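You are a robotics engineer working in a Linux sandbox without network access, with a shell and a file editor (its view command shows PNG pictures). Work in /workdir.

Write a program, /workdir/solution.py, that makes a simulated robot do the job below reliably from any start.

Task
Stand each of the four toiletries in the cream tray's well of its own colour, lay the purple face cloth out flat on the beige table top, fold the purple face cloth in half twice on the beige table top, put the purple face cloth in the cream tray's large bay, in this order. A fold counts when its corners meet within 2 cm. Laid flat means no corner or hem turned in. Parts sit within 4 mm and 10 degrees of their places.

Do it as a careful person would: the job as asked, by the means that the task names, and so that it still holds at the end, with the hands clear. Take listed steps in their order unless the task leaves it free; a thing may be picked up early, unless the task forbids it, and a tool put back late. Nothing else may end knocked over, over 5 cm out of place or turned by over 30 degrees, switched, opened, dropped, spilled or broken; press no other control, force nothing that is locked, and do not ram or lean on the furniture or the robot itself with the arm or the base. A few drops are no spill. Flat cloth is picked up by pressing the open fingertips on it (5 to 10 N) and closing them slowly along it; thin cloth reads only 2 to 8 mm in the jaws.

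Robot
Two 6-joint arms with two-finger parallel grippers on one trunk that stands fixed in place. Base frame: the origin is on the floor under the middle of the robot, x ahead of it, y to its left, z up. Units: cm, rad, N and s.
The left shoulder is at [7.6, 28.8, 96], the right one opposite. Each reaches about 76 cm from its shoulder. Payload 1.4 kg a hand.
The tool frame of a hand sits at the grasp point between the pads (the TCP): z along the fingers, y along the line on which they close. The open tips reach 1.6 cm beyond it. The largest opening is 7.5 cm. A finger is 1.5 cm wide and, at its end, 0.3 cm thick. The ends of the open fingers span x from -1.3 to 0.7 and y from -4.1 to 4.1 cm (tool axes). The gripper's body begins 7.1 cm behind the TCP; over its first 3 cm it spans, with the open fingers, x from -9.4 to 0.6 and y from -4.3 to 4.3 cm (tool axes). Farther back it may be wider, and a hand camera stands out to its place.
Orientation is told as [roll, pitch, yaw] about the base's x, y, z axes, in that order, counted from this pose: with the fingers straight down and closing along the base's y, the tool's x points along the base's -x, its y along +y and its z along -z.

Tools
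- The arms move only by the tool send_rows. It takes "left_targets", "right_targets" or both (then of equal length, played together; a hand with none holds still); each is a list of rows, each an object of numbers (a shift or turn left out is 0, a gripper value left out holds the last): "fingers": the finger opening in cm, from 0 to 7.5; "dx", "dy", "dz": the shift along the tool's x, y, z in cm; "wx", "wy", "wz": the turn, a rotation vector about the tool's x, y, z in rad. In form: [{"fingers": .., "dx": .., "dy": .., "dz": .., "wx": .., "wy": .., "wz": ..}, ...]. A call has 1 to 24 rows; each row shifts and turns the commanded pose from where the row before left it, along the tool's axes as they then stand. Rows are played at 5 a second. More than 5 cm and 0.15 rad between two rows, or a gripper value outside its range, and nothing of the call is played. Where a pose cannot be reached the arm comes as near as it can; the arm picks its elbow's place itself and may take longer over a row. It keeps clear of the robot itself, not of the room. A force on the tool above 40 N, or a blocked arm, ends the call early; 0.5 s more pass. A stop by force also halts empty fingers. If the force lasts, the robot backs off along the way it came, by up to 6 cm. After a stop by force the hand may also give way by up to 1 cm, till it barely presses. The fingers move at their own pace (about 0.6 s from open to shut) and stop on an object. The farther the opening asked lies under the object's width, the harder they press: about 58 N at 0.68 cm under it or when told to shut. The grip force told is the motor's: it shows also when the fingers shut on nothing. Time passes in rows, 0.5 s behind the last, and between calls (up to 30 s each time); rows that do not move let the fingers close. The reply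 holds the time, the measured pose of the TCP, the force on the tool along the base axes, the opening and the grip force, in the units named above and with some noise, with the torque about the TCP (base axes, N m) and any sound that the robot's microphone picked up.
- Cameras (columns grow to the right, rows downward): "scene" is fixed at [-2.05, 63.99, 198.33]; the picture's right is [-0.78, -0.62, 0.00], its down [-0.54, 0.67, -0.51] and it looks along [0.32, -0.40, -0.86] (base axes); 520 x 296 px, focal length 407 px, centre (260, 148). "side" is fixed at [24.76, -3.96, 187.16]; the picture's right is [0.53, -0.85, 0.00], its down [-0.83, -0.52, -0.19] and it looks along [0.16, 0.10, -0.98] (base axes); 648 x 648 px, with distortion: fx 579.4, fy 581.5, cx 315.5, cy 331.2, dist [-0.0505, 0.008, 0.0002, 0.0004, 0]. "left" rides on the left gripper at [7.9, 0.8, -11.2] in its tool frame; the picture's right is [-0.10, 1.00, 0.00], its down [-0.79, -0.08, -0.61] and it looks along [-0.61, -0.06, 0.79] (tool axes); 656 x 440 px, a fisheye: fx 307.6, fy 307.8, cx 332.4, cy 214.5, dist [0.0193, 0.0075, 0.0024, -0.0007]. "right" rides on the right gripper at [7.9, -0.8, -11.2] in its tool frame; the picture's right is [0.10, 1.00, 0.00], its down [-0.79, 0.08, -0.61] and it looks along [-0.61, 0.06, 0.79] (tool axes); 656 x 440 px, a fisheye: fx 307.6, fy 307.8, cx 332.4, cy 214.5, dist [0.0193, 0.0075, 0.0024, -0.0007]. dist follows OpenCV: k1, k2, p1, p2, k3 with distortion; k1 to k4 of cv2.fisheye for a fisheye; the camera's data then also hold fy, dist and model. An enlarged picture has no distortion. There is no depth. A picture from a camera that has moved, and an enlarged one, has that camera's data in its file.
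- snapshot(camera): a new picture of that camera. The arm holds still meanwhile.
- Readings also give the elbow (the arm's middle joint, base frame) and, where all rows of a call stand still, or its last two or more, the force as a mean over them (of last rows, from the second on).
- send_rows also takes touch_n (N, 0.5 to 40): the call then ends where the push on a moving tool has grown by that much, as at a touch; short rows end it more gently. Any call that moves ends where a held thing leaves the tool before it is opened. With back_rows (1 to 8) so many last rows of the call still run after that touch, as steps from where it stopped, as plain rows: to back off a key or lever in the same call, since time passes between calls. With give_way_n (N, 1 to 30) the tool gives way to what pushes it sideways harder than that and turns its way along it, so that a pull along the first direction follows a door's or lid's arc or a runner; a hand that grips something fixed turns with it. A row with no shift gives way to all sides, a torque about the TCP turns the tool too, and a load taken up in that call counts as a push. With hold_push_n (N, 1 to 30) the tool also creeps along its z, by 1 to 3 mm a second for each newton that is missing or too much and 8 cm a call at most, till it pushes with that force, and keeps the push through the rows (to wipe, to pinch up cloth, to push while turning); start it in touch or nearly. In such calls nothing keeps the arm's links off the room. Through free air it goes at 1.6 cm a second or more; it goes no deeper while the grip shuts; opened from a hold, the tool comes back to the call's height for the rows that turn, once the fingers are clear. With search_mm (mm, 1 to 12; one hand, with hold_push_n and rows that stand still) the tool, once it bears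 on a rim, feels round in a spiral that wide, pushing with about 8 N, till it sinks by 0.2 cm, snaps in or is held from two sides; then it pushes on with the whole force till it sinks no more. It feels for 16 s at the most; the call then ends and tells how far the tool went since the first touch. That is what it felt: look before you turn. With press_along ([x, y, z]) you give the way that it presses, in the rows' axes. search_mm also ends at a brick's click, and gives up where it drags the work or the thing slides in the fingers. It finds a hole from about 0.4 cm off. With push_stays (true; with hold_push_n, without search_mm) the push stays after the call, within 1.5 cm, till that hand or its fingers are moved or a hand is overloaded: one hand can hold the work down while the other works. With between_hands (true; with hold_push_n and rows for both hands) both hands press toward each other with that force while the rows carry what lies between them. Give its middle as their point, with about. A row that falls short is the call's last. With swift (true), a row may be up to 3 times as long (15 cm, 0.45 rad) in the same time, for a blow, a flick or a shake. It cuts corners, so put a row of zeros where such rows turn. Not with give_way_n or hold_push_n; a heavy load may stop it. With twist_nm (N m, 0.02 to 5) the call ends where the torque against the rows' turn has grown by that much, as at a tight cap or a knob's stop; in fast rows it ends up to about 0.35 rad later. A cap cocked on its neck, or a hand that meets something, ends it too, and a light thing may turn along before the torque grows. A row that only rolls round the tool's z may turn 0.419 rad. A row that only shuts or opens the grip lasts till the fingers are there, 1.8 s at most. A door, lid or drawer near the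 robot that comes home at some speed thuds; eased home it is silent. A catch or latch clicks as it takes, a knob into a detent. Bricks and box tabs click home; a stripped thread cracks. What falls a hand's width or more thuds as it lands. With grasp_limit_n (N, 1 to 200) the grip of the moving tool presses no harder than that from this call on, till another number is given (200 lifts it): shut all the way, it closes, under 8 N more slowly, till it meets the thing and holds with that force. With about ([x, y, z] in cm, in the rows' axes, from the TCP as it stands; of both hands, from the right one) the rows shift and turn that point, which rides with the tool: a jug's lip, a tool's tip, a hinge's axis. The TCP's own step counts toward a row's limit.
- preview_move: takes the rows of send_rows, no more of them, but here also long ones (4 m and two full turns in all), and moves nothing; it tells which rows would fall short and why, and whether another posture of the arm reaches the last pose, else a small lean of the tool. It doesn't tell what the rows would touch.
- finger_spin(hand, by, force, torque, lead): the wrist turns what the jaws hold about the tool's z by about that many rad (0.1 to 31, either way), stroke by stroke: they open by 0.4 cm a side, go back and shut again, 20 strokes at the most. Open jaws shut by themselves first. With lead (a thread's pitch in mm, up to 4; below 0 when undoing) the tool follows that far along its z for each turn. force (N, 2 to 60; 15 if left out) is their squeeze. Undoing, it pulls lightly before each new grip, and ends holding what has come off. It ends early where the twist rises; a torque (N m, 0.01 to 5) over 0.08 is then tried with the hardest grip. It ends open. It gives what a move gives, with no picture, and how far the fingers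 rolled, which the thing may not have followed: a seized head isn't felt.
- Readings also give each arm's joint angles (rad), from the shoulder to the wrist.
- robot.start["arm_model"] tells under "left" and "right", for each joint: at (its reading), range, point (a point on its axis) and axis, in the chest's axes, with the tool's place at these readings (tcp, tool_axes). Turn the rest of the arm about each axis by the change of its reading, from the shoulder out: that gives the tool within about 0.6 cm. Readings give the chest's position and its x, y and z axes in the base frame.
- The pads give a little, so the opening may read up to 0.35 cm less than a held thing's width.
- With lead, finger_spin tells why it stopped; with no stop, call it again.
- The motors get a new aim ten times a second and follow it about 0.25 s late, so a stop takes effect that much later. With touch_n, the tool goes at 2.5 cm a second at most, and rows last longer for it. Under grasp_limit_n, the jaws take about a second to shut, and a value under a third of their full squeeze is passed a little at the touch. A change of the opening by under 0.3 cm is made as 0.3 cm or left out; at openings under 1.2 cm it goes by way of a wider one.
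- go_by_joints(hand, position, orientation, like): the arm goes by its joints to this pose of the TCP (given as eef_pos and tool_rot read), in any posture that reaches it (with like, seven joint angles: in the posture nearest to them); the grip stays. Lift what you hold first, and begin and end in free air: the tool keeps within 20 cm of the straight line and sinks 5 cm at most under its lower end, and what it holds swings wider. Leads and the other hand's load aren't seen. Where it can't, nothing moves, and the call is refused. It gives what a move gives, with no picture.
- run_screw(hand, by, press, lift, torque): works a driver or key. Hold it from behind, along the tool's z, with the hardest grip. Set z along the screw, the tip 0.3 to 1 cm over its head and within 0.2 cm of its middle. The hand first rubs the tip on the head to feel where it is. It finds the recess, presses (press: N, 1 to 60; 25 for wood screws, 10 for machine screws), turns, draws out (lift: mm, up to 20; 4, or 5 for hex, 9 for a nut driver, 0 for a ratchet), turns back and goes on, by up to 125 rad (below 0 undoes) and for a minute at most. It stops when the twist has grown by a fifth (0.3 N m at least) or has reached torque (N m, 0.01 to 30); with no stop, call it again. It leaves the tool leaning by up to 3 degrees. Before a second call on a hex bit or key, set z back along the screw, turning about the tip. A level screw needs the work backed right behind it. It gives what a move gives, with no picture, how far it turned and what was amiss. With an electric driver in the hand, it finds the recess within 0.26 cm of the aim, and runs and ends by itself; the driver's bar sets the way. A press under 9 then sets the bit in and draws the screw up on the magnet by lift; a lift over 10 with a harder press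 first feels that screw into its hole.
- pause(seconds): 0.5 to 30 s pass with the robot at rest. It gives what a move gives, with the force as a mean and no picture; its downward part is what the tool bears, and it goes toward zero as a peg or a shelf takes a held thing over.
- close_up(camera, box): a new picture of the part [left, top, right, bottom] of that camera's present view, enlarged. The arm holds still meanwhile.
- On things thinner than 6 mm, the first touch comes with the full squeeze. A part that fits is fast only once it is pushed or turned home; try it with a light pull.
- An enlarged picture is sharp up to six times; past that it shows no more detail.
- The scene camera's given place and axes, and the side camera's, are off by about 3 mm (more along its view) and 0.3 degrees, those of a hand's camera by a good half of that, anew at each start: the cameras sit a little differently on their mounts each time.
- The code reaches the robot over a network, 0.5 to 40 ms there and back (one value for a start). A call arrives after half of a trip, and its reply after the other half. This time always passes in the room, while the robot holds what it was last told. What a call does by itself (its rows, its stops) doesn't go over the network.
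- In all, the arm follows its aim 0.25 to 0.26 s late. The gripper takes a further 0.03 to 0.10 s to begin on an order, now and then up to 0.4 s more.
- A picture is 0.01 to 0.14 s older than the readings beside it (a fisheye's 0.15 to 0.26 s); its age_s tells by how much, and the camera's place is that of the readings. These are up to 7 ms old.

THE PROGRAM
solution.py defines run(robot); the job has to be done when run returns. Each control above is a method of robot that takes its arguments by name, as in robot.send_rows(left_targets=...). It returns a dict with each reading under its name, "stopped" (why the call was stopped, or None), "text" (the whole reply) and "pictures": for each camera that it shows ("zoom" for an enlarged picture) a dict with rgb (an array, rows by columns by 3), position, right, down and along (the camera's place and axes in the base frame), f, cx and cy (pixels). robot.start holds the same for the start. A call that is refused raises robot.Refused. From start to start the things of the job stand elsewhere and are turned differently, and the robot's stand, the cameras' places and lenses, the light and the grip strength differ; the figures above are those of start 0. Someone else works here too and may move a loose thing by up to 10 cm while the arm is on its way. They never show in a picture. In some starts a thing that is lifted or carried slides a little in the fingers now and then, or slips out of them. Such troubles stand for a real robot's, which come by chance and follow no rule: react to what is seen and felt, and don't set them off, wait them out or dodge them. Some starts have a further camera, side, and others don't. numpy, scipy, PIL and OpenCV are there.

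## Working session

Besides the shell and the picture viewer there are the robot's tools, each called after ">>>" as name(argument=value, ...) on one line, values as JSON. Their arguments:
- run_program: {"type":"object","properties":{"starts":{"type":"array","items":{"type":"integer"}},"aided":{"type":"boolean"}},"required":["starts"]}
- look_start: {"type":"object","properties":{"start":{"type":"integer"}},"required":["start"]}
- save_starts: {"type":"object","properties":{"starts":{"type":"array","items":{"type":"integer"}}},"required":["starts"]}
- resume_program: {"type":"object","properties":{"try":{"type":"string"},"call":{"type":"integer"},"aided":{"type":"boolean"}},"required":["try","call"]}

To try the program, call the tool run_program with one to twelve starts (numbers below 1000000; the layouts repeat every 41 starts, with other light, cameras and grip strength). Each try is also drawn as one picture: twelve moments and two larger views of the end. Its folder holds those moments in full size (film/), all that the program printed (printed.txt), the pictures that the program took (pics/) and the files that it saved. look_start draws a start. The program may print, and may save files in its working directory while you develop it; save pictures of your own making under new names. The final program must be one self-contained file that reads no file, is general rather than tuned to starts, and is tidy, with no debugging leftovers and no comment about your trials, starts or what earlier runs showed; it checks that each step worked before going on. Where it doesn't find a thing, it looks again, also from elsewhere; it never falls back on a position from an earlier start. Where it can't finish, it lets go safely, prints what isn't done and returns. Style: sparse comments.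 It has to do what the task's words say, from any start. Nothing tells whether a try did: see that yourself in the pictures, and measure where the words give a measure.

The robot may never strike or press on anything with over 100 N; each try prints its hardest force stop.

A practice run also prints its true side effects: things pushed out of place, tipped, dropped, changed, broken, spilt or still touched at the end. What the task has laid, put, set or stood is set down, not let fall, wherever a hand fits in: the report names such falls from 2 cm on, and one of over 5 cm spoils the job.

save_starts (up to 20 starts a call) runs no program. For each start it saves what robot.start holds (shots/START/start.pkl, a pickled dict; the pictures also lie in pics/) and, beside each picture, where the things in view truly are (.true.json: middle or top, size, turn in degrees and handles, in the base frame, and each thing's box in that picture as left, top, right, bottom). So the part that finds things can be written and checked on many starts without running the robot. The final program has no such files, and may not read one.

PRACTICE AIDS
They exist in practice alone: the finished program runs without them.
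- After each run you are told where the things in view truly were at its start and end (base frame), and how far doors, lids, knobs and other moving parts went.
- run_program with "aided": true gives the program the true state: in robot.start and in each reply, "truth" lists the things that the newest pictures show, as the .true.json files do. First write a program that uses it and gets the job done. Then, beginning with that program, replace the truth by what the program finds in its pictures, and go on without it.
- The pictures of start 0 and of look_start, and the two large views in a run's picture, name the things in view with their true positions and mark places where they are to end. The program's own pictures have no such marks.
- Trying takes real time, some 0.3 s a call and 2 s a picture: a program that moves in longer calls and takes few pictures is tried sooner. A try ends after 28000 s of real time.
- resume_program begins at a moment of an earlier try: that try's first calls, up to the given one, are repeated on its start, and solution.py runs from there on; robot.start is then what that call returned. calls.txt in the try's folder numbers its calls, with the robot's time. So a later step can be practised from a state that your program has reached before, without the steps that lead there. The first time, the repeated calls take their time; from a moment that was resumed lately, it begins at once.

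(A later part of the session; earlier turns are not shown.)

```bash
cd /workdir && cat src/i_hands.py src/j_cloth.py
```

```text
LEANS = rad(np.arange(-15, 41, 5))
# How far inside the cloth the jaws' middle starts and ends, their opening, the hand's roll before and after,
# how deep it is aimed, and the least that the jaws read with all layers in them.
Scoop = collections.namedtuple('Scoop', 'start end opening rolls depth least')


def awkwardness(lean, gap):
    """What it costs a hand on the table top to lean so and to have only this much room."""
    return np.where(gap > 0.1, np.maximum(lean, -3 * lean) + 0.5 / (np.clip(gap, 0.1, 1.5) + 0.3), np.inf)


def aimed(heading, lean, yaw):
    """Fingers leaning toward `heading`, and turned about themselves to face `yaw`."""
    return tool(heading, lean) @ turn(np.asarray(heading - yaw)[..., None] * UP)


def rolled(R, inward, roll):
    """Tool axes tipped so that the fingers point `inward` by this angle."""
    return turn(-roll * lifted(left_of(inward), 0)) @ R


def yielding(arm, xy, depth):
    """How far the soft arm slides outward when it is aimed `depth` under the table top."""
    return 0.022 * depth * (norm(xy - arm.kin.base) - 20) * unit(xy - arm.kin.base)


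class ClothHands:
    """Looks at the cloth, pinches it, carries it and lets it go."""
    OPEN, NARROW, EMPTY = 3.5, 3.2, 0.135
    SCOOPS = {2: Scoop(0.5, 3.0, 5.0, rad([8, 14]), 1.5, 0.3), 4: Scoop(2.7, 4.6, 7.2, rad([17, 24]), 1.0, 0.45)}

    def __init__(self, bot):
        self.bot, self.world = bot, bot.world
        self.setbacks, self.dice = 0, np.random.default_rng(0)

    def whim(self, *shape):
        """A random cost that grows with each setback in a row, so that the next try differs."""
        return 0.4 * self.setbacks * self.dice.random(shape)

    def viewpoint(self, arm, centre, aside):
        """(cost, pose) from which this hand's camera takes in the cloth about `centre`."""
        side = np.sign(arm.kin.base[1])
        back, shift, yaw, lean = (a.ravel() for a in np.meshgrid([22, 18, 27, 33], np.array([0, 6, 13, -6]), rad([0, 20, 40, -15]), rad([20, 30])))
        yaw = -side * (yaw + 0.012 * aside)
        R = tool(yaw, lean)
        eye = centre + np.c_[-back, side * (aside + shift)]
        p = lifted(eye, 101.0) - (R @ CAMERA) * [1, 1, 0]
        cost = np.abs(back - 22 - 25 * (lean - 0.35)) / 10 + np.abs(shift) / 10 + np.abs(yaw - bearing(centre - eye) * 0.4) + lean + self.whim(len(lean))
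        cost[(arm.room(p, R, self.OPEN, elbow=0.7) < 2) | (norm(p[:, :2] - arm.kin.base) < 17)] = np.inf
        return cost.min(), (p[cost.argmin()], R[cost.argmin()])

    def observe(self, centre, z):
        """The cloth's whole outline at the height z, looked for about `centre`; None if it is not there."""
        bot, views, target = self.bot, [], centre
        for aside in (17, 22, 13):
            options = {arm: self.viewpoint(arm, target, aside) for arm in bot.arms}
            if max(cost for cost, _ in options.values()) > 2.2:
                arm = min(bot.arms, key=lambda a: norm(target - a.kin.base))
                options = {arm: self.viewpoint(arm, target, 14 - aside)}
                if not np.isfinite(options[arm][0]):
                    options[arm] = 0, bot.lookout(arm, target, ahead=aside)
                bot.make_way(arm, options[arm][1][0])
            bot.go({arm: pose for arm, (_, pose) in options.items()}, fingers=7.5, rest=2)
            views += [bot.look(arm) for arm in options]
            outline = Outline(views, centre, z=z)
            if not outline.found:
                return None
            trace('outline', bot, outline)
            if outline.seen.mean() > 0.93:
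                break
            centre = outline.centre
            target = (centre + outline.ring[~outline.seen].mean(0)) / 2
        return outline

    def pinch_axes(self, arm, xy, yaw=None, low=74.5):
        """(cost, tool axes) for a pinch at `xy` with both fingertips level, facing `yaw` or the reverse if possible."""
        heading = arm.heading(xy)
        wanted = heading if yaw is None else heading + wrap(yaw - heading, np.pi)
        yaws, leans = (a.ravel() for a in np.meshgrid(wanted + rad([0, -12, 12, -25, 25, -45, 45, -70, 70]), LEANS))
        R = tool(yaws, leans)
        gap = np.min([arm.room(*by_tip(lifted(xy, z), R), self.OPEN, elbow=elbow) for z, elbow in ((low, 1.0), (81, 0.8))], 0)
        cost = awkwardness(leans, gap) + np.abs(yaws - wanted) - 0.28
        return cost.min(), R[cost.argmin()]

    def edge_axes(self, arm, spots, opening, roll=0.0, ignore=()):
        """(cost, level tool axes at the first spot) for each of the two ways to close across an edge
        that passes through the spots, [(xy, inward), ...]."""
        turns, leans = np.meshgrid([np.pi / 2, -np.pi / 2], LEANS)
        gap, low = 9.0, 74.5 + opening / 2 * math.sin(roll)
        for xy, inward in spots:
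            R = rolled(tool(bearing(inward) + turns, leans), inward, roll)
            for z, elbow in ((low, 1.0), (81, 0.8)):
                gap = np.minimum(gap, arm.room(*by_tip(lifted(xy, z), R), opening, ignore, elbow))
        yaws = bearing(spots[0][1]) + turns
        cost = awkwardness(leans, gap) + 0.25 * np.abs(wrap(yaws - arm.heading(spots[0][0])))
        return [(cost[k, j], tool(yaws[k, j], leans[k, j])) for j, k in enumerate(cost.argmin(0)) if np.isfinite(cost[k, j])]

    def leans(self, arm, xy, inward, side, stops):
        """What each of the LEANS costs a hand that closes across a hem and passes the stops, (way inward, height, roll, opening)."""
        yaw, gap = bearing(inward) + side * np.pi / 2, np.full(len(LEANS), 9.0)
        for s, z, roll, opening in stops:
            if gap.max() > 0.1:
                pose = by_tip(lifted(xy + s * inward, z), rolled(tool(yaw, LEANS), inward, roll))
                gap = np.minimum(gap, arm.room(*pose, opening, elbow=1.0 if z < 80 else 0.8))
        return awkwardness(LEANS, gap) + 0.15 * abs(wrap(yaw - arm.heading(xy)))

    def apart(self, poses):
        """The clearance between the two hands at these poses."""
        (a, ra), (b, rb) = (arm.balls(arm.kin.inverse(p, R)[0], self.OPEN) for arm, (p, R) in poses.items())
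        return (norm(a[:, None] - b) - ra[:, None] - rb).min()

    def hover(self, spots, opening=7.5):
        """Takes the hands over their spots, {arm: (xy, tool axes)}, and gives their views."""
        bot = self.bot
        goals = {arm: by_tip(lifted(xy, 81.0), R) for arm, (xy, R) in spots.items()}
        if len(goals) == 1:
            bot.make_way(*goals.keys(), *(g[0] for g in goals.values()))
        if any(arm.room(*pose, opening) < 0.5 for arm, pose in goals.items()):
            opening = self.OPEN
        bot.go(goals, fingers=opening, rest=2)
        return {arm: bot.look(arm) for arm in goals}

    def close_on(self, spots, opening=OPEN, depth=1.7):
        """Presses the open fingertips on the cloth and shuts them. Gives the hands that caught nothing."""
        bot = self.bot
        bot.play({arm: [by_tip(lifted(xy, 77.0), R)] for arm, (xy, R) in spots.items()}, step=2.5, fingers=opening, rest=1)
        bot.play({arm: [by_tip(lifted(xy - yielding(arm, xy, max(d, 0)), TABLE_Z - d), R) for d in (-1.2, min(-0.3, depth), depth)]
                  for arm, (xy, R) in spots.items()}, step=1.5, rest=1, press=True)
        bot.grip(spots, 0.0)
        trace('pinch', bot, spots)
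        return [arm for arm in spots if arm.opening < self.EMPTY]

    def close_on_top(self, spots, layers, attempt):
        """Like `close_on` for the top layer alone: each try presses a little harder, till the fingers catch something."""
        todo = list(spots)
        for depth in np.arange(0.5 - 0.55 * layers, 1.5, 0.35):
            todo = self.close_on({arm: spots[arm] for arm in todo}, self.NARROW, depth)
            if not todo:
                break
        thick = {arm: spot for arm, spot in spots.items() if arm.opening > 0.58 and attempt < 2}
        if thick:
            self.smooth_out(thick, self.NARROW)
        return todo + list(thick)

    def smooth_out(self, spots, opening):
        """Undoes a pinch: presses the pleat down again and opens the fingers along the cloth."""
        bot = self.bot
        bot.play({arm: [by_tip(lifted(xy - yielding(arm, xy, 1.2), TABLE_Z - 1.2), R)] for arm, (xy, R) in spots.items()}, step=1.5, rest=1, press=True)
        bot.grip(spots, opening + 0.5)
        bot.rise({arm: arm.pose[0][2] + 2.5 for arm in spots}, step=2.5)

    def pinch(self, corners, inset=2.0, layers=1):
        """Pinches the cloth at its corners, {arm: (corner, tool axes)}. Gives the corners as they were last seen."""
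        bot, todo, corners = self.bot, list(corners), dict(corners)
        for attempt in range(4):
            spots = {arm: (corners[arm][0].at + inset * corners[arm][0].inward, corners[arm][1]) for arm in todo}
            if attempt:
                bot.grip(todo, self.OPEN)
                bot.rise({arm: arm.pose[0][2] + 6.5 for arm in todo})
                for arm, (xy, R) in spots.items():
                    spots[arm] = xy, self.along_weave(arm, corners[arm][0], xy, R)
                    bot.play({arm: [by_tip(lifted(xy, 81.0), spots[arm][1])]}, fingers=7.5, rest=2)
            views = {arm: bot.look(arm) for arm in todo} if attempt else self.hover(spots)
            for arm, view in views.items():
                old, R = corners[arm][0], spots[arm][1]
                close = Outline([view], old.at, 16)
                corner = close.nearest(old.at, 3.0) if close.found else None
                trace('close', bot, arm, close, old, corner)
                if corner is None and not (close.found and norm(close.ring - old.at).min() < 1.5):
                    raise Trouble('the cloth has shifted')
                corners[arm] = corner or old, R
                spots[arm] = corners[arm][0].at + (inset + 0.3 * attempt) * corners[arm][0].inward, R
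            todo = self.close_on(spots) if layers == 1 else self.close_on_top(spots, layers, attempt)
            if not todo:
                return {arm: corner for arm, (corner, _) in corners.items()}
        raise Trouble('the fingers catch no cloth')

    def along_weave(self, arm, corner, xy, R):
        """Other axes than R that close along an edge of the corner, as the cloth pleats best that way; R if there are none."""
        other = self.bot.other(arm)
        for edge in sorted(corner.edges, key=lambda edge: abs(abs(wrap(bearing(edge) - facing(R), np.pi)) - 1.0)):
            cost, axes = self.pinch_axes(arm, xy, bearing(edge))
            if np.isfinite(cost) and self.apart({arm: by_tip(lifted(xy, 76), axes), other: other.pose}) > 3:
                return axes
        return R

    def scoop(self, arm, edge, inward, R, layers):
        """Takes hold of two layers at a hem, or of four at a corner: one finger presses on them while the other comes in along the table top."""
        bot, (start, end, opening, rolls, depth, least) = self.bot, self.SCOOPS[layers]
        view = self.hover({arm: (edge + start * inward, rolled(R, inward, rolls[0]))})[arm]
        hems = [(edge, inward)]
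        if layers == 4:
            a, b = toward(bearing(inward) + rad([45, -45]))
            hems = [(edge + 6 * a, b), (edge + 6 * b, a)]
        shifts = [hem_shift(view, *hem) for hem in hems]
        if None in shifts:
            raise Trouble('the cloth has shifted')
        edge = edge + sum(shift * way for shift, (_, way) in zip(shifts, hems))

        def pose(width, z):
            roll = math.asin(min(opening * math.sin(rolls[0]) / max(width, 1), math.sin(rolls[1])))
            xy = edge + (end + (start - end) * width / opening) * inward
            return by_tip(lifted(xy - yielding(arm, xy, max(TABLE_Z - z, 0)), z + max(width, 1) / 2 * math.sin(roll)), rolled(R, inward, roll))

        bot.play({arm: [pose(opening, 78.2)]}, step=2.5, fingers=opening, rest=1)
        for z in TABLE_Z - depth * np.array([1, 0.5, 0.1]):
            widths = np.linspace(min(arm.opening, opening), 0, 9)
            down = [pose(widths[0], level) for level in (75.4, 74.4, z)]
            done = (bot.play({arm: down[2 * (arm.tip[2] < 76):]}, step=1.5, rest=1, press=True)
                    and bot.play({arm: [pose(w, z) for w in widths[1:]]}, fingers=widths, rest=3, press=True))
            if done:
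                break
        trace('scoop', bot, {arm: (edge, inward, R)})
        if not done or not least < arm.opening < 2.5 or (arm.tip[:2] - edge) @ inward < end - 1.6:
            self.slip_out(arm, -2 * inward, opening)
            raise Trouble('the fingers did not get all layers')

    def reaching(self, arm, tip, yaw):
        """The pose with the fingertips at `tip`, facing `yaw`, that leans the least; None if there is none."""
        heading, leans = arm.heading(tip), np.arange(0, 1.0, 0.03)
        p, R = by_tip(tip, aimed(heading, leans, heading + np.clip(wrap(yaw - heading), -1.85, 1.85)))
        q, margin = arm.kin.inverse(p, R)
        good = (margin > 0.16) & (q[:, 2] > (0.95 if tip[2] < 80 else 0.8))
        return (p[good.argmax()], R[good.argmax()]) if good.any() else None

    def carrying(self, arm, tip, yaw):
        """Like `reaching`, but gives up some of the yaw or of the distance where need be."""
        tip, heading = np.asarray(tip, float), arm.heading(tip)
        for short, share in itertools.product(np.arange(0, 7.0), (1, 0.6, 0)):
            pose = self.reaching(arm, tip - lifted(short * toward(heading), 0), heading + share * wrap(yaw - heading))
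            if pose:
                return pose
        raise Trouble(f'the {arm.name} hand does not reach that far')

    def carry(self, ways, step=2.5, rest=0):
        """Moves hands that hold cloth through their poses, {arm: [pose, ...]}."""
        for _ in range(4):
            if self.bot.play(ways, step=step, rest=rest, press=True) or any(arm.opening < self.EMPTY for arm in ways):
                break
            if self.bot.forced:
                raise Trouble(f'stopped with the cloth: {self.bot.stopped}')
            done = min(np.argmin([norm(p - arm.pose[0]) for p, _ in way]) for arm, way in ways.items())
            ways = {arm: way[min(done + ('short' in self.bot.stopped), len(way) - 1):] for arm, way in ways.items()}
        if any(arm.opening < self.EMPTY for arm in ways):
            raise Trouble('the cloth has left the fingers')

    def release(self, arms):
        self.bot.grip(arms, self.OPEN)
        self.bot.rise({arm: arm.pose[0][2] + 7 for arm in arms}, step=2.5)

    def slip_out(self, arm, way, opening):
        """Lets go of a scooped hem, drawing the lower finger from under it."""
        p, R = arm.pose
        share = next((s for s in (1, 0.6, 0.3) if arm.room(p + lifted(s * way, 0), R, opening, elbow=0.6) > 0.2), 0)
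        self.bot.move(arm, p + lifted(share * way, 0), fingers=opening, rest=2)
        self.bot.rise({arm: arm.pose[0][2] + 7}, step=2.5)

    def slide(self, xy, way, top):
        """Presses the open fingertips on a stack of this height and slides it along."""
        bot = self.bot
        cost, R, arm = min(((*self.pinch_axes(arm, xy, bearing(way), top), arm) for arm in bot.arms), key=lambda option: option[0])
        if not np.isfinite(cost):
            raise Trouble('the cloth cannot be reached')
        self.hover({arm: (xy, R)})
        stops = [(xy, top + 1.5), (xy, top - 2.0), (xy + way, top - 2.0)]
        bot.play({arm: [by_tip(lifted(at, z), R) for at, z in stops]}, step=1.0, fingers=self.OPEN, rest=2)
        bot.rise({arm: arm.pose[0][2] + 7}, step=2.5)

    def let_go(self):
        """Lays down whatever a failed step has left in the fingers."""
        arms = [arm for arm in self.bot.arms if arm.opening < 2.0]
        holding = [arm for arm in arms if arm.opening >= self.EMPTY and arm.tip[2] > 79]
        ways = {}
        for arm in holding:
            for z in (76.0, 80.0, 88.0):
                pose = self.reaching(arm, lifted([max(arm.tip[0] - 0.4 * (arm.tip[2] - z), 31), arm.tip[1]], z), facing(arm.pose[1]))
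                if pose and arm.room(*pose, self.OPEN) > 0.3:
                    ways[arm] = [pose]
                    break
        if ways:
            self.bot.play(ways, step=2.5)
        if arms:
            self.release(arms)


NOWHERE = np.zeros((0, 2))


def best_place(bot, red):
    """(score, middle) of the best place for the flat cloth, with the red tray at the pose `red`."""
    world, half = bot.world, CLOTH_SIDE / 2
    middles = np.stack(np.mgrid[42.5:52:1.0, -20:22:0.5], -1).reshape(-1, 2)
    edge = middles[:, None] + sides([half, half], 13, 0)[0]
    gaps = [world.on_table(edge) - 0.5, world.from_leaflet(edge) - 0.5, box_distance(within(world.pose('kit'), edge), KIT_HALF)]
    if red is not None:
        gaps.append(box_distance(within(red, edge), RED_HALF))
    room = np.min(gaps, (0, 2))
    reach = np.max([norm(middles + [half - 1.3, np.sign(arm.kin.base[1]) * (half - 1.3)] - arm.kin.base) for arm in bot.arms], 0)
    score = np.minimum(room, 3.5) + 0.1 * np.minimum(room, 7) - 0.05 * reach - np.maximum(reach - 58, 0) - 0.1 * np.abs(middles[:, 0] - 44.5)
    return score.max(), middles[score.argmax()]


class Flattener:
    """Works the cloth toward lying flat at its place, one move at a time."""
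    # How far inside a corner to pinch. Deep inside, only the top layer is caught.
    SHALLOW, DEEP = 2.0, 4.6

    def __init__(self, hands):
        self.hands, self.bot = hands, hands.bot
        self.begin()

    def begin(self, folds=0, own_corners=NOWHERE):
        self.folds, self.own_corners, self.held_at = folds, own_corners, NOWHERE
        self.inset = self.DEEP if folds else self.SHALLOW
        self.largest, self.stalls = 0.0, 0

    def worth(self, corner):
        fresh = norm(self.held_at - corner.at).min(initial=9) > 4
        own = norm(self.own_corners - corner.at).min(initial=9) < 5
        return corner.squareness * (1 if fresh else 0.7) + 0.25 * fresh * (corner.angle < 2.2) + 0.6 * own + self.hands.whim()

    def pair_worth(self, a, b):
        """How likely the cloth is to hang flat when held at these two corners."""
        span = norm(a.at - b.at)
        straight = min(max((run for run, edge in zip(c.runs, c.edges) if edge @ (o.at - c.at) > 0.95 * span), default=0) for c, o in ((a, b), (b, a)))
        return self.worth(a) + self.worth(b) + 0.4 * min(straight / span, 1) - 0.15 * max(span - CLOTH_SIDE - 1.5, 0)

    def axes(self, arm, corner):
        heading = arm.heading(corner.at)
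        yaw = heading + wrap(bearing(corner.edges[0]) - heading, np.pi / 2) if self.folds else None
        return self.hands.pinch_axes(arm, corner.at + self.inset * corner.inward, yaw)

    def best_pair(self, outline):
        """The two corners to lift the cloth by, {arm: (corner, tool axes)}; None if it has to be drawn over first."""
        hands, left, right = self.hands, self.bot.left, self.bot.right
        pairs = sorted(((self.pair_worth(a, b), a, b) for a, b in itertools.permutations(outline.corners, 2)
                        if a.at[1] > b.at[1] and norm(a.at - b.at) > 10), key=lambda p: -p[0])
        for worth, a, b in pairs:
            if worth < pairs[0][0] - 0.45 or hands.setbacks % 3 == 2:
                break
            spots = {arm: c.at + self.inset * c.inward for arm, c in ((left, a), (right, b))}
            axes = {left: self.axes(left, a), right: self.axes(right, b)}
            if all(np.isfinite(cost) for cost, _ in axes.values()):
                if all(hands.apart({arm: by_tip(lifted(spots[arm], z), R) for arm, (_, R) in axes.items()}) > 3.0 for z in (75, 81)):
                    return {left: (a, axes[left][1]), right: (b, axes[right][1])}
        return None

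    def draw_over(self, outline, place, high):
        """Drags the cloth by its best corner across its place, so that the rest of it trails within the other hand's reach."""
        hands, options = self.hands, []
        side = 1 if outline.centre[1] < place[1] else -1
        for corner, arm in itertools.product(outline.corners, self.bot.arms):
            start = corner.at + self.inset * corner.inward
            cost, R = self.axes(arm, corner)
            for x, beyond in itertools.product((34, 38, 42, 46), (12, 8, 4, 0, -4)):
                goal = np.array([x, place[1] + side * beyond])
                if norm(goal - arm.kin.base) < 59 and (high or norm(goal - start) > 6):
                    room = self.bot.world.clearance(lifted(np.linspace(start, goal, 8)[2:], 75)).min()
                    detour = 0.01 * abs(x - start[0]) - 0.02 * beyond - 0.03 * min(room, 8)
                    options.append((0.3 * cost - self.worth(corner) + 0.01 * start[0] + detour, corner, arm, R, goal))
        cost, corner, arm, R, goal = min(options, key=lambda o: o[0], default=[np.inf] * 5)
        if not np.isfinite(cost):
            raise Trouble('no corner of the cloth can be reached')
        self.bot.make_way(arm, corner.at, goal, place - [0, side * 12])
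        hands.pinch({arm: (corner, R)}, self.inset, 2 ** self.folds)
        start, yaw = arm.tip[:2], facing(R)
        stops = [(start + (goal - start) * t, z) for t, z in zip(np.linspace(0, 1, 6), (76.5, 77.5, 77.5, 77.5, 77, 74.9))]
        if self.bot.world.clearance(lifted(np.linspace(start, goal, 20)[1:], 76)).min() < 4:
            stops = [(start, 84)] + [(xy, 84) for xy, _ in stops[1:]] + stops[-1:]
        if high:
            back = np.array([goal[0] + 8, place[1] - side * 12])
            stops = [(start, 80), (start, 96), ((start + back) / 2, 105)]
            stops += [(back + (goal - back) * t, z) for t, z in ((0, 107), (0.35, 96), (0.65, 84), (0.9, 77), (1, 74.9))]
        hands.carry({arm: [hands.carrying(arm, lifted(xy, z), yaw + t * wrap(arm.heading(goal) - yaw))
                           for (xy, z), t in zip(stops, np.linspace(0, 1, len(stops)))]}, step=3.0)
        hands.release([arm])
        self.held_at, self.own_corners = NOWHERE, NOWHERE
        if high:
            self.begin(0, goal[None])
        return (place + goal) / 2 if high else (outline.centre + goal - start + goal) / 2

    def unfold(self, corners, shift, place):
        """Opens a single fold by the corners of its top layer, which lies this far to the left of the middle."""
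        hands, near = self.hands, near_and_far(corners)[0]
        left, inset, spots = unit(near[0] - near[1]), self.DEEP * math.sqrt(0.5), {}
        for arm, outward in zip(self.bot.arms, (1, -1)):
            xy = near.mean(0) + (shift + outward * (CLOTH_SIDE / 2 - inset - 0.3)) * left - (inset + 0.3) * left_of(left)
            cost, R = hands.pinch_axes(arm, xy, bearing(-left_of(left)))
            if not np.isfinite(cost):
                raise Trouble('the top layer cannot be reached')
            spots[arm] = xy, R
        if hands.apart({arm: by_tip(lifted(xy, 75), R) for arm, (xy, R) in spots.items()}) < 2.5:
            raise Trouble('the hands hinder each other')
        hands.hover(spots)
        todo = list(spots)
        for attempt in range(3):
            todo = hands.close_on_top({arm: spots[arm] for arm in todo}, 2, attempt)
            if not todo:
                self.begin()
                return self.spread(False, place, self.DEEP)
        raise Trouble('the fingers do not catch the top layer')

    def spread(self, away, place, inset):
        """Lifts the cloth with both hands, draws it taut and lays it down, toward the robot or `away` from it."""
        bot, hands, arms = self.bot, self.hands, self.bot.arms
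        line, length = bot.left.tip[:2] - bot.right.tip[:2], CLOTH_SIDE - 0.65 * inset
        span, end = norm(line), place[0] + (1 if away else -1) * (length - CLOTH_SIDE / 2)
        yaws = {arm: np.clip(facing(arm.pose[1]) + np.pi / 2 - bearing(line), -0.6, 0.6) for arm in arms}

        def hangs_free(x):
            hem = lifted(np.c_[np.full(7, x), place[1] + np.linspace(-15, 15, 7)], 78)
            tips = {arm: np.array([x, place[1] + np.sign(arm.kin.base[1]) * 11, 108]) for arm in arms}
            return x > 26 and bot.world.clearance(hem).min() > 1 and all(hands.reaching(arm, tip, yaws[arm]) for arm, tip in tips.items())

        tops = end + (-1 if away else 1) * np.arange(31.0, 15, -1.5)
        top = next(filter(hangs_free, tops), tops[-1])

        def through(*stops):
            return {arm: [hands.carrying(arm, [x, place[1] + np.sign(arm.kin.base[1]) * apart / 2, z], yaws[arm]) for x, z, apart in stops]
                    for arm in arms}

        middle = np.clip((bot.left.tip[0] + bot.right.tip[0]) / 2, 36, 55)
        ways = through((middle, 90, span - 1), ((middle + top) / 2, 100, span - 1), (top, 108, span - 1))
        hands.carry({arm: [hands.carrying(arm, arm.tip + 4 * UP, facing(arm.pose[1]))] + way for arm, way in ways.items()}, 3.0, 1)
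        for span in np.arange(min(span + 1, 42), 43, 2.0):
            hands.carry(through((top, 108, span)), rest=1)
            taut = norm(bot.left.tip - bot.right.tip)
            trace('stretch', bot, span, taut, away)
            if span - taut > 1.3:
                break
        hands.carry(through((top, TABLE_Z + length + 2.8, taut + 0.2)), rest=4)
        stops = ((0.11, TABLE_Z + length - 1.2), (0.4, TABLE_Z + length - 11), (0.74, 81), (0.96, 76), (1, 74.9))
        hands.carry(through(*((top + t * (end - top), z, taut + 0.2) for t, z in stops)), rest=1)
        self.held_at, self.own_corners = np.array([arm.tip[:2] for arm in arms]), NOWHERE
        hands.release(arms)
        return place

    def advance(self, outline, place):
        """Makes the next move, and tells where the cloth should lie after it."""
        if outline.area > 1.08 * self.largest:
            self.largest, self.stalls = outline.area, 0
        if self.folds or self.stalls > 3:
            return self.draw_over(outline, place, True)
        pair = self.best_pair(outline)
        if pair:
            inward = sum(corner.inward for corner in self.hands.pinch(pair, self.inset).values())
            middle = self.spread(inward @ left_of(unit(self.bot.left.tip - self.bot.right.tip)[:2]) > 0.3, place, self.inset)
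        else:
            middle = self.draw_over(outline, place, False)
        self.stalls += 1
        return middle
```

```bash
cd /workdir && cat src/k_fold.py src/m_run.py
```

```text
def near_and_far(corners):
    """A rectangle's corners as [[near left, near right], [far left, far right]]."""
    pairs = corners[np.argsort(corners[:, 0])].reshape(2, 2, 2)
    return np.array([pair[np.argsort(-pair[:, 1])] for pair in pairs])


class Folder:
    """Folds the flat cloth toward the robot, then sideways."""
    INSET, WIDE, SPLAY = 2.3, 5.4, rad(6)
    # The second fold shortens the outer layer. The first makes up for half of that by pinching askew, which shifts its layers sideways.
    TWIST, OFFSET = rad([-12.5, 12.5]), -0.6
    HANG = [(-20.5, 92.3), (-18.5, 89.6), (-12.5, 84.7), (-7, 79.7), (-2, 76.7), (0, 76.0)]
    # The second fold: its radius, its distance from the lower hems when the hems meet, and the fingertips' last height.
    RADIUS, LOWER, LAST = 1.9, 15.4, 76.8
    GRIP, BEFORE = 7.2, 6.0
    ARCH = [(0.05, 77.2), (0.2, 81.5), (0.4, 85), (0.58, 86), (0.78, 84.5), (0.92, 81.5), (1, LAST + 2.5)]

    def __init__(self, hands, stower):
        self.hands, self.bot, self.stower = hands, hands.bot, stower

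    def first_fold_plan(self, outline, place):
        """({arm: (place to pinch, tool axes)}, the cloth's corners, the fold's last pose, the side to lift next);
        None if the cloth lies unhandily."""
        corners, best = near_and_far(outline.box()[0]), (np.inf,)
        for dy in (0, 1, -1, 2, -2, 3.5, -3.5, 6, -6):
            for cost, end, side in self.fold_places(place[1], dy) if best[0] > 2.2 else ():
                if cost + 0.3 < best[0]:
                    awkward, spots = self.first_grips(corners, end, side)
                    best = min(best, (cost + 0.2 * awkward, spots, corners, end, side), key=lambda plan: plan[0])
        return best[1:] or None

    def fold_places(self, y, dy):
        """(cost, the first fold's last pose, the side to lift next), by how well the second fold will go there; the best first."""
        places = []
        for x, side in itertools.product((45.5, 44.0, 42.5, 48.0, 50.5), (1, 0)):
            end = np.array([x, y + dy, 0.0])
            room = self.bot.world.clearance(lifted(placed(end, sides([10, CLOTH_SIDE / 2], 12, 0)[0] - [9.5, 0]), 74.5)).min()
            if room > 0.3 or dy == 0:
                folded = placed(end, np.array([[-14.5, 15.5], [-14.5, -15.5], [1, -15.5], [1, 15.5]]))
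                cost = min((plan[0] for plan in self.second_fold_plans(folded, side)), default=9)
                places.append((cost + 0.04 * abs(dy) + 0.07 * abs(x - 45.5) + 0.5 * max(0.3 - room, 0), end, side))
        return sorted(places, key=lambda option: option[0])

    def first_grips(self, corners, end, side):
        """(cost, {arm: (place to pinch, tool axes)}) of the grips that take the cloth to the pose `end`."""
        hands, middles, options = self.hands, corners.mean(0), []
        ahead, half = -left_of(unit(middles[0] - middles[1])), norm(middles[0] - middles[1]) / 2 - self.INSET
        closing, laying = bearing(ahead) + self.TWIST[side], [(s, z, 0, self.WIDE) for s, z in self.HANG[:1] + self.HANG[3::2]]
        for arm, outward in zip(self.bot.arms, (1, -1)):
            xy = middles.mean(0) + outward * half * left_of(ahead) + self.OFFSET * ahead
            options.append([])
            for face in (1, -1):
                costs = hands.leans(arm, xy, toward(closing), face, [(0, 74.5, 0, self.WIDE), (0, 81, 0, self.WIDE)])
                costs += hands.leans(arm, placed(end, [0, outward * half]), toward(end[2]), face, laying)
                options[-1] += [(c, xy, tool(closing + face * np.pi / 2, lean)) for c, lean in zip(costs, LEANS) if np.isfinite(c)]
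        for pair in sorted(itertools.product(*options), key=lambda pair: pair[0][0] + pair[1][0]):
            spots = {arm: option[1:] for arm, option in zip(self.bot.arms, pair)}
            if hands.apart({arm: by_tip(lifted(xy, 75), R) for arm, (xy, R) in spots.items()}) > 4.0:
                return pair[0][0] + pair[1][0], spots
        return np.inf, None

    def pinch_middle(self, spots):
        hands = self.hands
        trace('mid', self.bot, spots)
        empty = hands.close_on(spots, self.WIDE)
        trace('mid', self.bot, spots)
        if empty:
            hands.smooth_out(spots, self.WIDE)
            raise Trouble('the fingers catch no cloth')

    def first_fold(self, spots, corners, end, side):
        """Lifts the cloth by the middles of two hems, so that it hangs double, and lays it down so."""
        bot, hands = self.bot, self.hands
        ahead, views = unit((corners[1] - corners[0]).sum(0)), hands.hover(spots)
        for k, arm in enumerate(bot.arms):
            (near, far), inward = corners[:, k], (2 * k - 1) * left_of(ahead)
            shifts = [hem_shift(views[arm], xy, way) for xy, way in ((near + 5.5 * inward, ahead), (far + 5.5 * inward, -ahead), ((near + far) / 2, inward))]
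            a, b, c = (shift or 0.0 for shift in shifts)
            trace('middle', bot, arm.name, shifts)
            if shifts.count(None) > 1 or abs(a + b) > 1.5:
                raise Trouble('the cloth has shifted')
            spots[arm] = (near + far) / 2 + ((a - b) / 2 + self.OFFSET) * ahead + (c + self.INSET) * inward, spots[arm][1]
        self.pinch_middle(spots)
        start = np.r_[(bot.left.tip + bot.right.tip)[:2] / 2, bearing(bot.left.tip - bot.right.tip) - np.pi / 2]
        half = norm(bot.left.tip - bot.right.tip) / 2 + 0.2

        def through(stops):
            ways = {arm: [] for arm in bot.arms}
            for (arm, outward), (pose, s, z) in itertools.product(zip(bot.arms, (1, -1)), stops):
                R = turn((pose[2] - start[2] - self.TWIST[side]) * UP) @ spots[arm][1]
                R = rolled(R, -outward * left_of(toward(pose[2])), self.SPLAY * np.clip((z - 79) / 6, 0, 1))
                ways[arm].append(by_tip(lifted(placed(pose, [s, outward * half]), z), R))
            return ways

        hands.carry(through([(start, 0, 78), (start, 0, self.HANG[0][1]), (end, *self.HANG[0])]), rest=8)
        hands.carry(through([(end, *stop) for stop in self.HANG[1:]]), 2.0, rest=1)
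        bot.grip(bot.arms, 5.0)
        bot.rise({arm: arm.pose[0][2] + 7 for arm in bot.arms}, step=2.5)

    def second_fold_plans(self, corners, side):
        """(cost, arm, place on the hem to lift, way to the other hem, that hem's corners, tool axes), the best first."""
        hands, plans = self.hands, []
        start, end = near_and_far(corners).transpose(1, 0, 2)[[side, 1 - side]]
        scoop = hands.SCOOPS[2]
        edge, way = start[0] + self.GRIP * unit(start[1] - start[0]), unit((end - start).sum(0))
        for arm in self.bot.arms:
            for cost, R in hands.edge_axes(arm, [(edge + scoop.start * way, way)], scoop.opening, scoop.rolls[0]):
                last = hands.reaching(arm, lifted(end.mean(0) - 3 * way, 76.8), facing(R))
                if last and math.cos(facing(R)) > 0 and arm.room(*last, 6.0) > 0.2:
                    plans.append((cost + math.acos(min(-last[1][2, 2], 1)), arm, edge, way, end, R))
        stowing = self.stower.outlook(np.r_[end, ((start + end) / 2)[::-1]], end[0]) if plans else 0
        return sorted([(cost + 0.5 * stowing, *rest) for cost, *rest in plans], key=lambda plan: plan[0])

    def second_fold(self, plan):
        """Carries one short hem over to the other in an arch, and comes again till the fold lies midway."""
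        bot, hands = self.bot, self.hands
        _, arm, edge, way, end, R = plan
        bot.make_way(arm, edge, end[0])
        hands.scoop(arm, edge, way, R, 2)
        start, yaw, along = arm.tip[:2], facing(arm.pose[1]), unit(end[1] - end[0])
        goal, arch = end[0] + (self.GRIP - 0.35) * along - self.BEFORE * way, self.ARCH

        def through(stops):
            return {arm: [hands.carrying(arm, lifted(start + t * (goal - start), z), yaw) for t, z in stops]}

        hem = 0.0
        for attempt in range(4):
            hands.carry(through(arch), rest=2)
            seen = hem_and_fold(bot.look(arm), end[0], -way, along, self.RADIUS)
            if seen is None:
                break
            hem = hem if attempt else seen[0]
            excess = np.clip(seen[1] - hem - self.LOWER, -2, ((end[0] - goal) @ way - 3.0) / 1.6)
            trace('lower', bot, {arm: seen[1] - hem}, {arm: (arm.tip[:2] - end[0]) @ -way}, seen[0])
            if abs(excess) < 0.5 or attempt == 3:
                break
            goal = goal + 1.6 * excess * way
            arch = [(0.85, 82), (0.6, 85), *self.ARCH[2:]] if excess < 0 else self.ARCH[-2:]
        hands.carry(through([(1, self.LAST)]), rest=1)
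        hands.slip_out(arm, 3 * way, 6.0)


class Stower:
    """Carries the twice folded cloth to the bay by its open corner, which keeps the layers together."""
    LIFT = [(0.5, 78), (2, 83), (5, 90), (7, 97)]
    LAY = [(9, 93.5), (8, 87), (4, 81), (1.3, 77.6), (0, 76.2)]
    # The hand's roll while it carries, and how far beyond the fingertips the stack's middle comes to lie.
    ROLL, BEYOND = rad(30), 5.5

    def __init__(self, hands):
        self.hands, self.bot, self.world = hands, hands.bot, hands.world
        self.kit, self.layings = np.full(3, np.inf), {}

    def taking(self, arm, side, corner, inward):
        """(cost, level tool axes) of the grip. A leaning hand tends to miss the lower layers."""
        start, end, opening, rolls = self.hands.SCOOPS[4][:4]
        stops = [(start, z, rolls[0], opening) for z in (75.5, 81)] + [(end + s, z, rolls[1], 1) for s, z in self.LIFT[:3]]
        cost = self.hands.leans(arm, corner, inward, side, stops) + 12 * np.maximum(np.abs(LEANS) - rad(5), 0)
        return cost.min(), tool(bearing(inward) + side * np.pi / 2, LEANS[cost.argmin()])

    def laying(self, arm, side):
        """(cost, the fingertips' last place, the way from there to the stack's middle, the way to slip out, tool axes) in the bay."""
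        kit, options = self.world.pose('kit'), []
        if np.abs(kit - self.kit).max() > 0.03:
            self.kit, self.layings = kit, {}
        if (arm, side) not in self.layings:
            for skew, quarter, roll in itertools.product((0, 8, -8), range(4), self.ROLL - rad([0, 10, 20])):
                if skew and min(option[0] for option in options) < 2.8:
                    break
                diagonal = toward(rad(45 + 90 * quarter + skew))
                body, out = (placed(kit, way) - kit[:2] for way in (diagonal, -diagonal * [1, 7.5]))
                end = placed(kit, [BAY_X, 0]) - self.BEYOND * body
                cost = self.hands.leans(arm, end, body, side, [(s, z, roll, 3) for s, z in self.LAY[::2]])
                cost += self.hands.leans(arm, end + out, body, side, [(0, 76.2, roll, 5), (0, 81, roll, 5)]) + 3 * (self.ROLL - roll) + abs(skew) / 6
                options.append((cost.min(), end, body, out, rolled(tool(bearing(body) + side * np.pi / 2, LEANS[cost.argmin()]), body, roll)))
            self.layings[arm, side] = min(options, key=lambda option: option[0])
        return self.layings[arm, side]

    def plan(self, corners, open_corner):
        """(cost, arm, the side that its hand faces, the corner, the way inward from it, tool axes)."""
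        corner = corners[norm(corners - open_corner).argmin()]
        inward, plans = unit(corners.mean(0) - corner), [(np.inf,)]
        for arm, side in itertools.product(self.bot.arms, (1, -1)):
            if norm(placed(self.world.pose('kit'), [BAY_X, 0]) - arm.kin.base) < 62 and np.isfinite(self.laying(arm, side)[0]):
                cost, R = self.taking(arm, side, corner, inward)
                plans.append((cost + 0.5 * self.laying(arm, side)[0], arm, side, corner, inward, R))
        return min(plans, key=lambda plan: plan[0])

    def outlook(self, corners, open_corner):
        """What it will cost to stow a stack that lies so, if need be after sliding it aside."""
        best = self.plan(corners, open_corner)[0]
        for shift in np.array([[0, -6], [0, 9], [0, 18]]) if best > 2.5 else ():
            best = min(best, 1.5 + self.plan(corners + shift, open_corner + shift)[0])
        return min(best, 9)

    def better_place(self, corners, open_corner, cost):
        """The shift after which the stack can be taken at a clearly lower cost; None if there is none."""
        ring, best = np.linspace(corners, np.roll(corners, 1, 0), 6).reshape(-1, 2), (min(cost - 0.7, 9), None)
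        for shift in np.stack(np.meshgrid([0.0, 4, -3], [0, 4, -4, 8, -8, 13, -13, 18]), -1).reshape(-1, 2)[1:]:
            swept = ring + np.linspace(shift / 4, shift, 4)[:, None]
            if self.world.clearance(lifted(swept, 75)).min() > 0.3 and self.world.on_table(swept).min() > 1 and best[0] > 0.8:
                best = min(best, (self.plan(corners + shift, open_corner + shift)[0] + 0.03 * norm(shift), shift), key=lambda option: option[0])
        return best[1]

    def stow(self, plan):
        """Lays the stack into the bay, and tells where its open corner lies."""
        bot, hands = self.bot, self.hands
        _, arm, side, corner, inward, R = plan

        def along(xy, way, axes, stops):
            return [by_tip(lifted(xy + s * way, z), axes) for s, z in stops]

        def column(pose):
            return arm.column(arm.kin.inverse(*pose)[0], np.array([100, 103, 106]))

        _, end, body, out, bay_R = self.laying(arm, side)
        bot.make_way(arm, corner, end)
        hands.scoop(arm, corner, inward, R, 4)
        lift = along(arm.tip[:2], inward, rolled(R, inward, self.ROLL), self.LIFT)
        up, down = column(lift[-1]), column(*along(end, body, bay_R, self.LAY[:1]))
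        hands.carry({arm: lift + list(zip(*arm.kin.forward(np.r_[up[:-1], np.linspace(up[-1], down[-1], 12)])[:2]))}, 3.0, 2)
        kit = self.world.pose('kit')
        bot.look(arm)
        moved = self.world.pose('kit')
        shift, turned = placed(moved, within(kit, end)) - end, turn(wrap(moved[2] - kit[2]) * UP)
        end, body, out, bay_R = end + shift, turned[:2, :2] @ body, turned[:2, :2] @ out, turned @ bay_R
        down = [(p + lifted(shift, 0), axes) for p, axes in zip(*arm.kin.forward(down[::-1])[:2])]
        hands.carry({arm: down + along(end, body, bay_R, self.LAY)}, 2.0, 1)
        trace('laid', bot, {arm: end})
        hands.slip_out(arm, out, 5.0)
        return end - 5.4 * body


CLOTH_STEPS = 36


def run(robot):
    bot = Bot(robot)
    toiletries = Toiletries(bot)
    persist(toiletries.survey, 3)
    stood = persist(toiletries.step, 40)
    persist(toiletries.free_hands, 6)
    trace('bottles', bot)

    bot.world.berth = 0.5
    cloth = Cloth(bot, np.median(toiletries.cloth, 0) if len(toiletries.cloth) else None)
    if not persist(cloth.step, CLOTH_STEPS):
        print('Not done: the cloth does not lie folded twice in the bay.')
    persist(cloth.hands.let_go, 3)
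    if not persist(cloth.tray.put_back, 5):
        print('Not done: the red tray is not back in its place.')
    persist(cloth.hands.let_go, 3)

    bot.world.berth = 0.0
    if not (stood and persist(toiletries.step, 12)):
        persist(toiletries.free_hands, 6)
        print('Not done: not seen standing in its well:', ', '.join(sorted(set(TOILETRIES) - bot.world.filled)) or 'unchecked')
    for arm in bot.arms:
        persist(lambda: bot.park(arm), 2)
```

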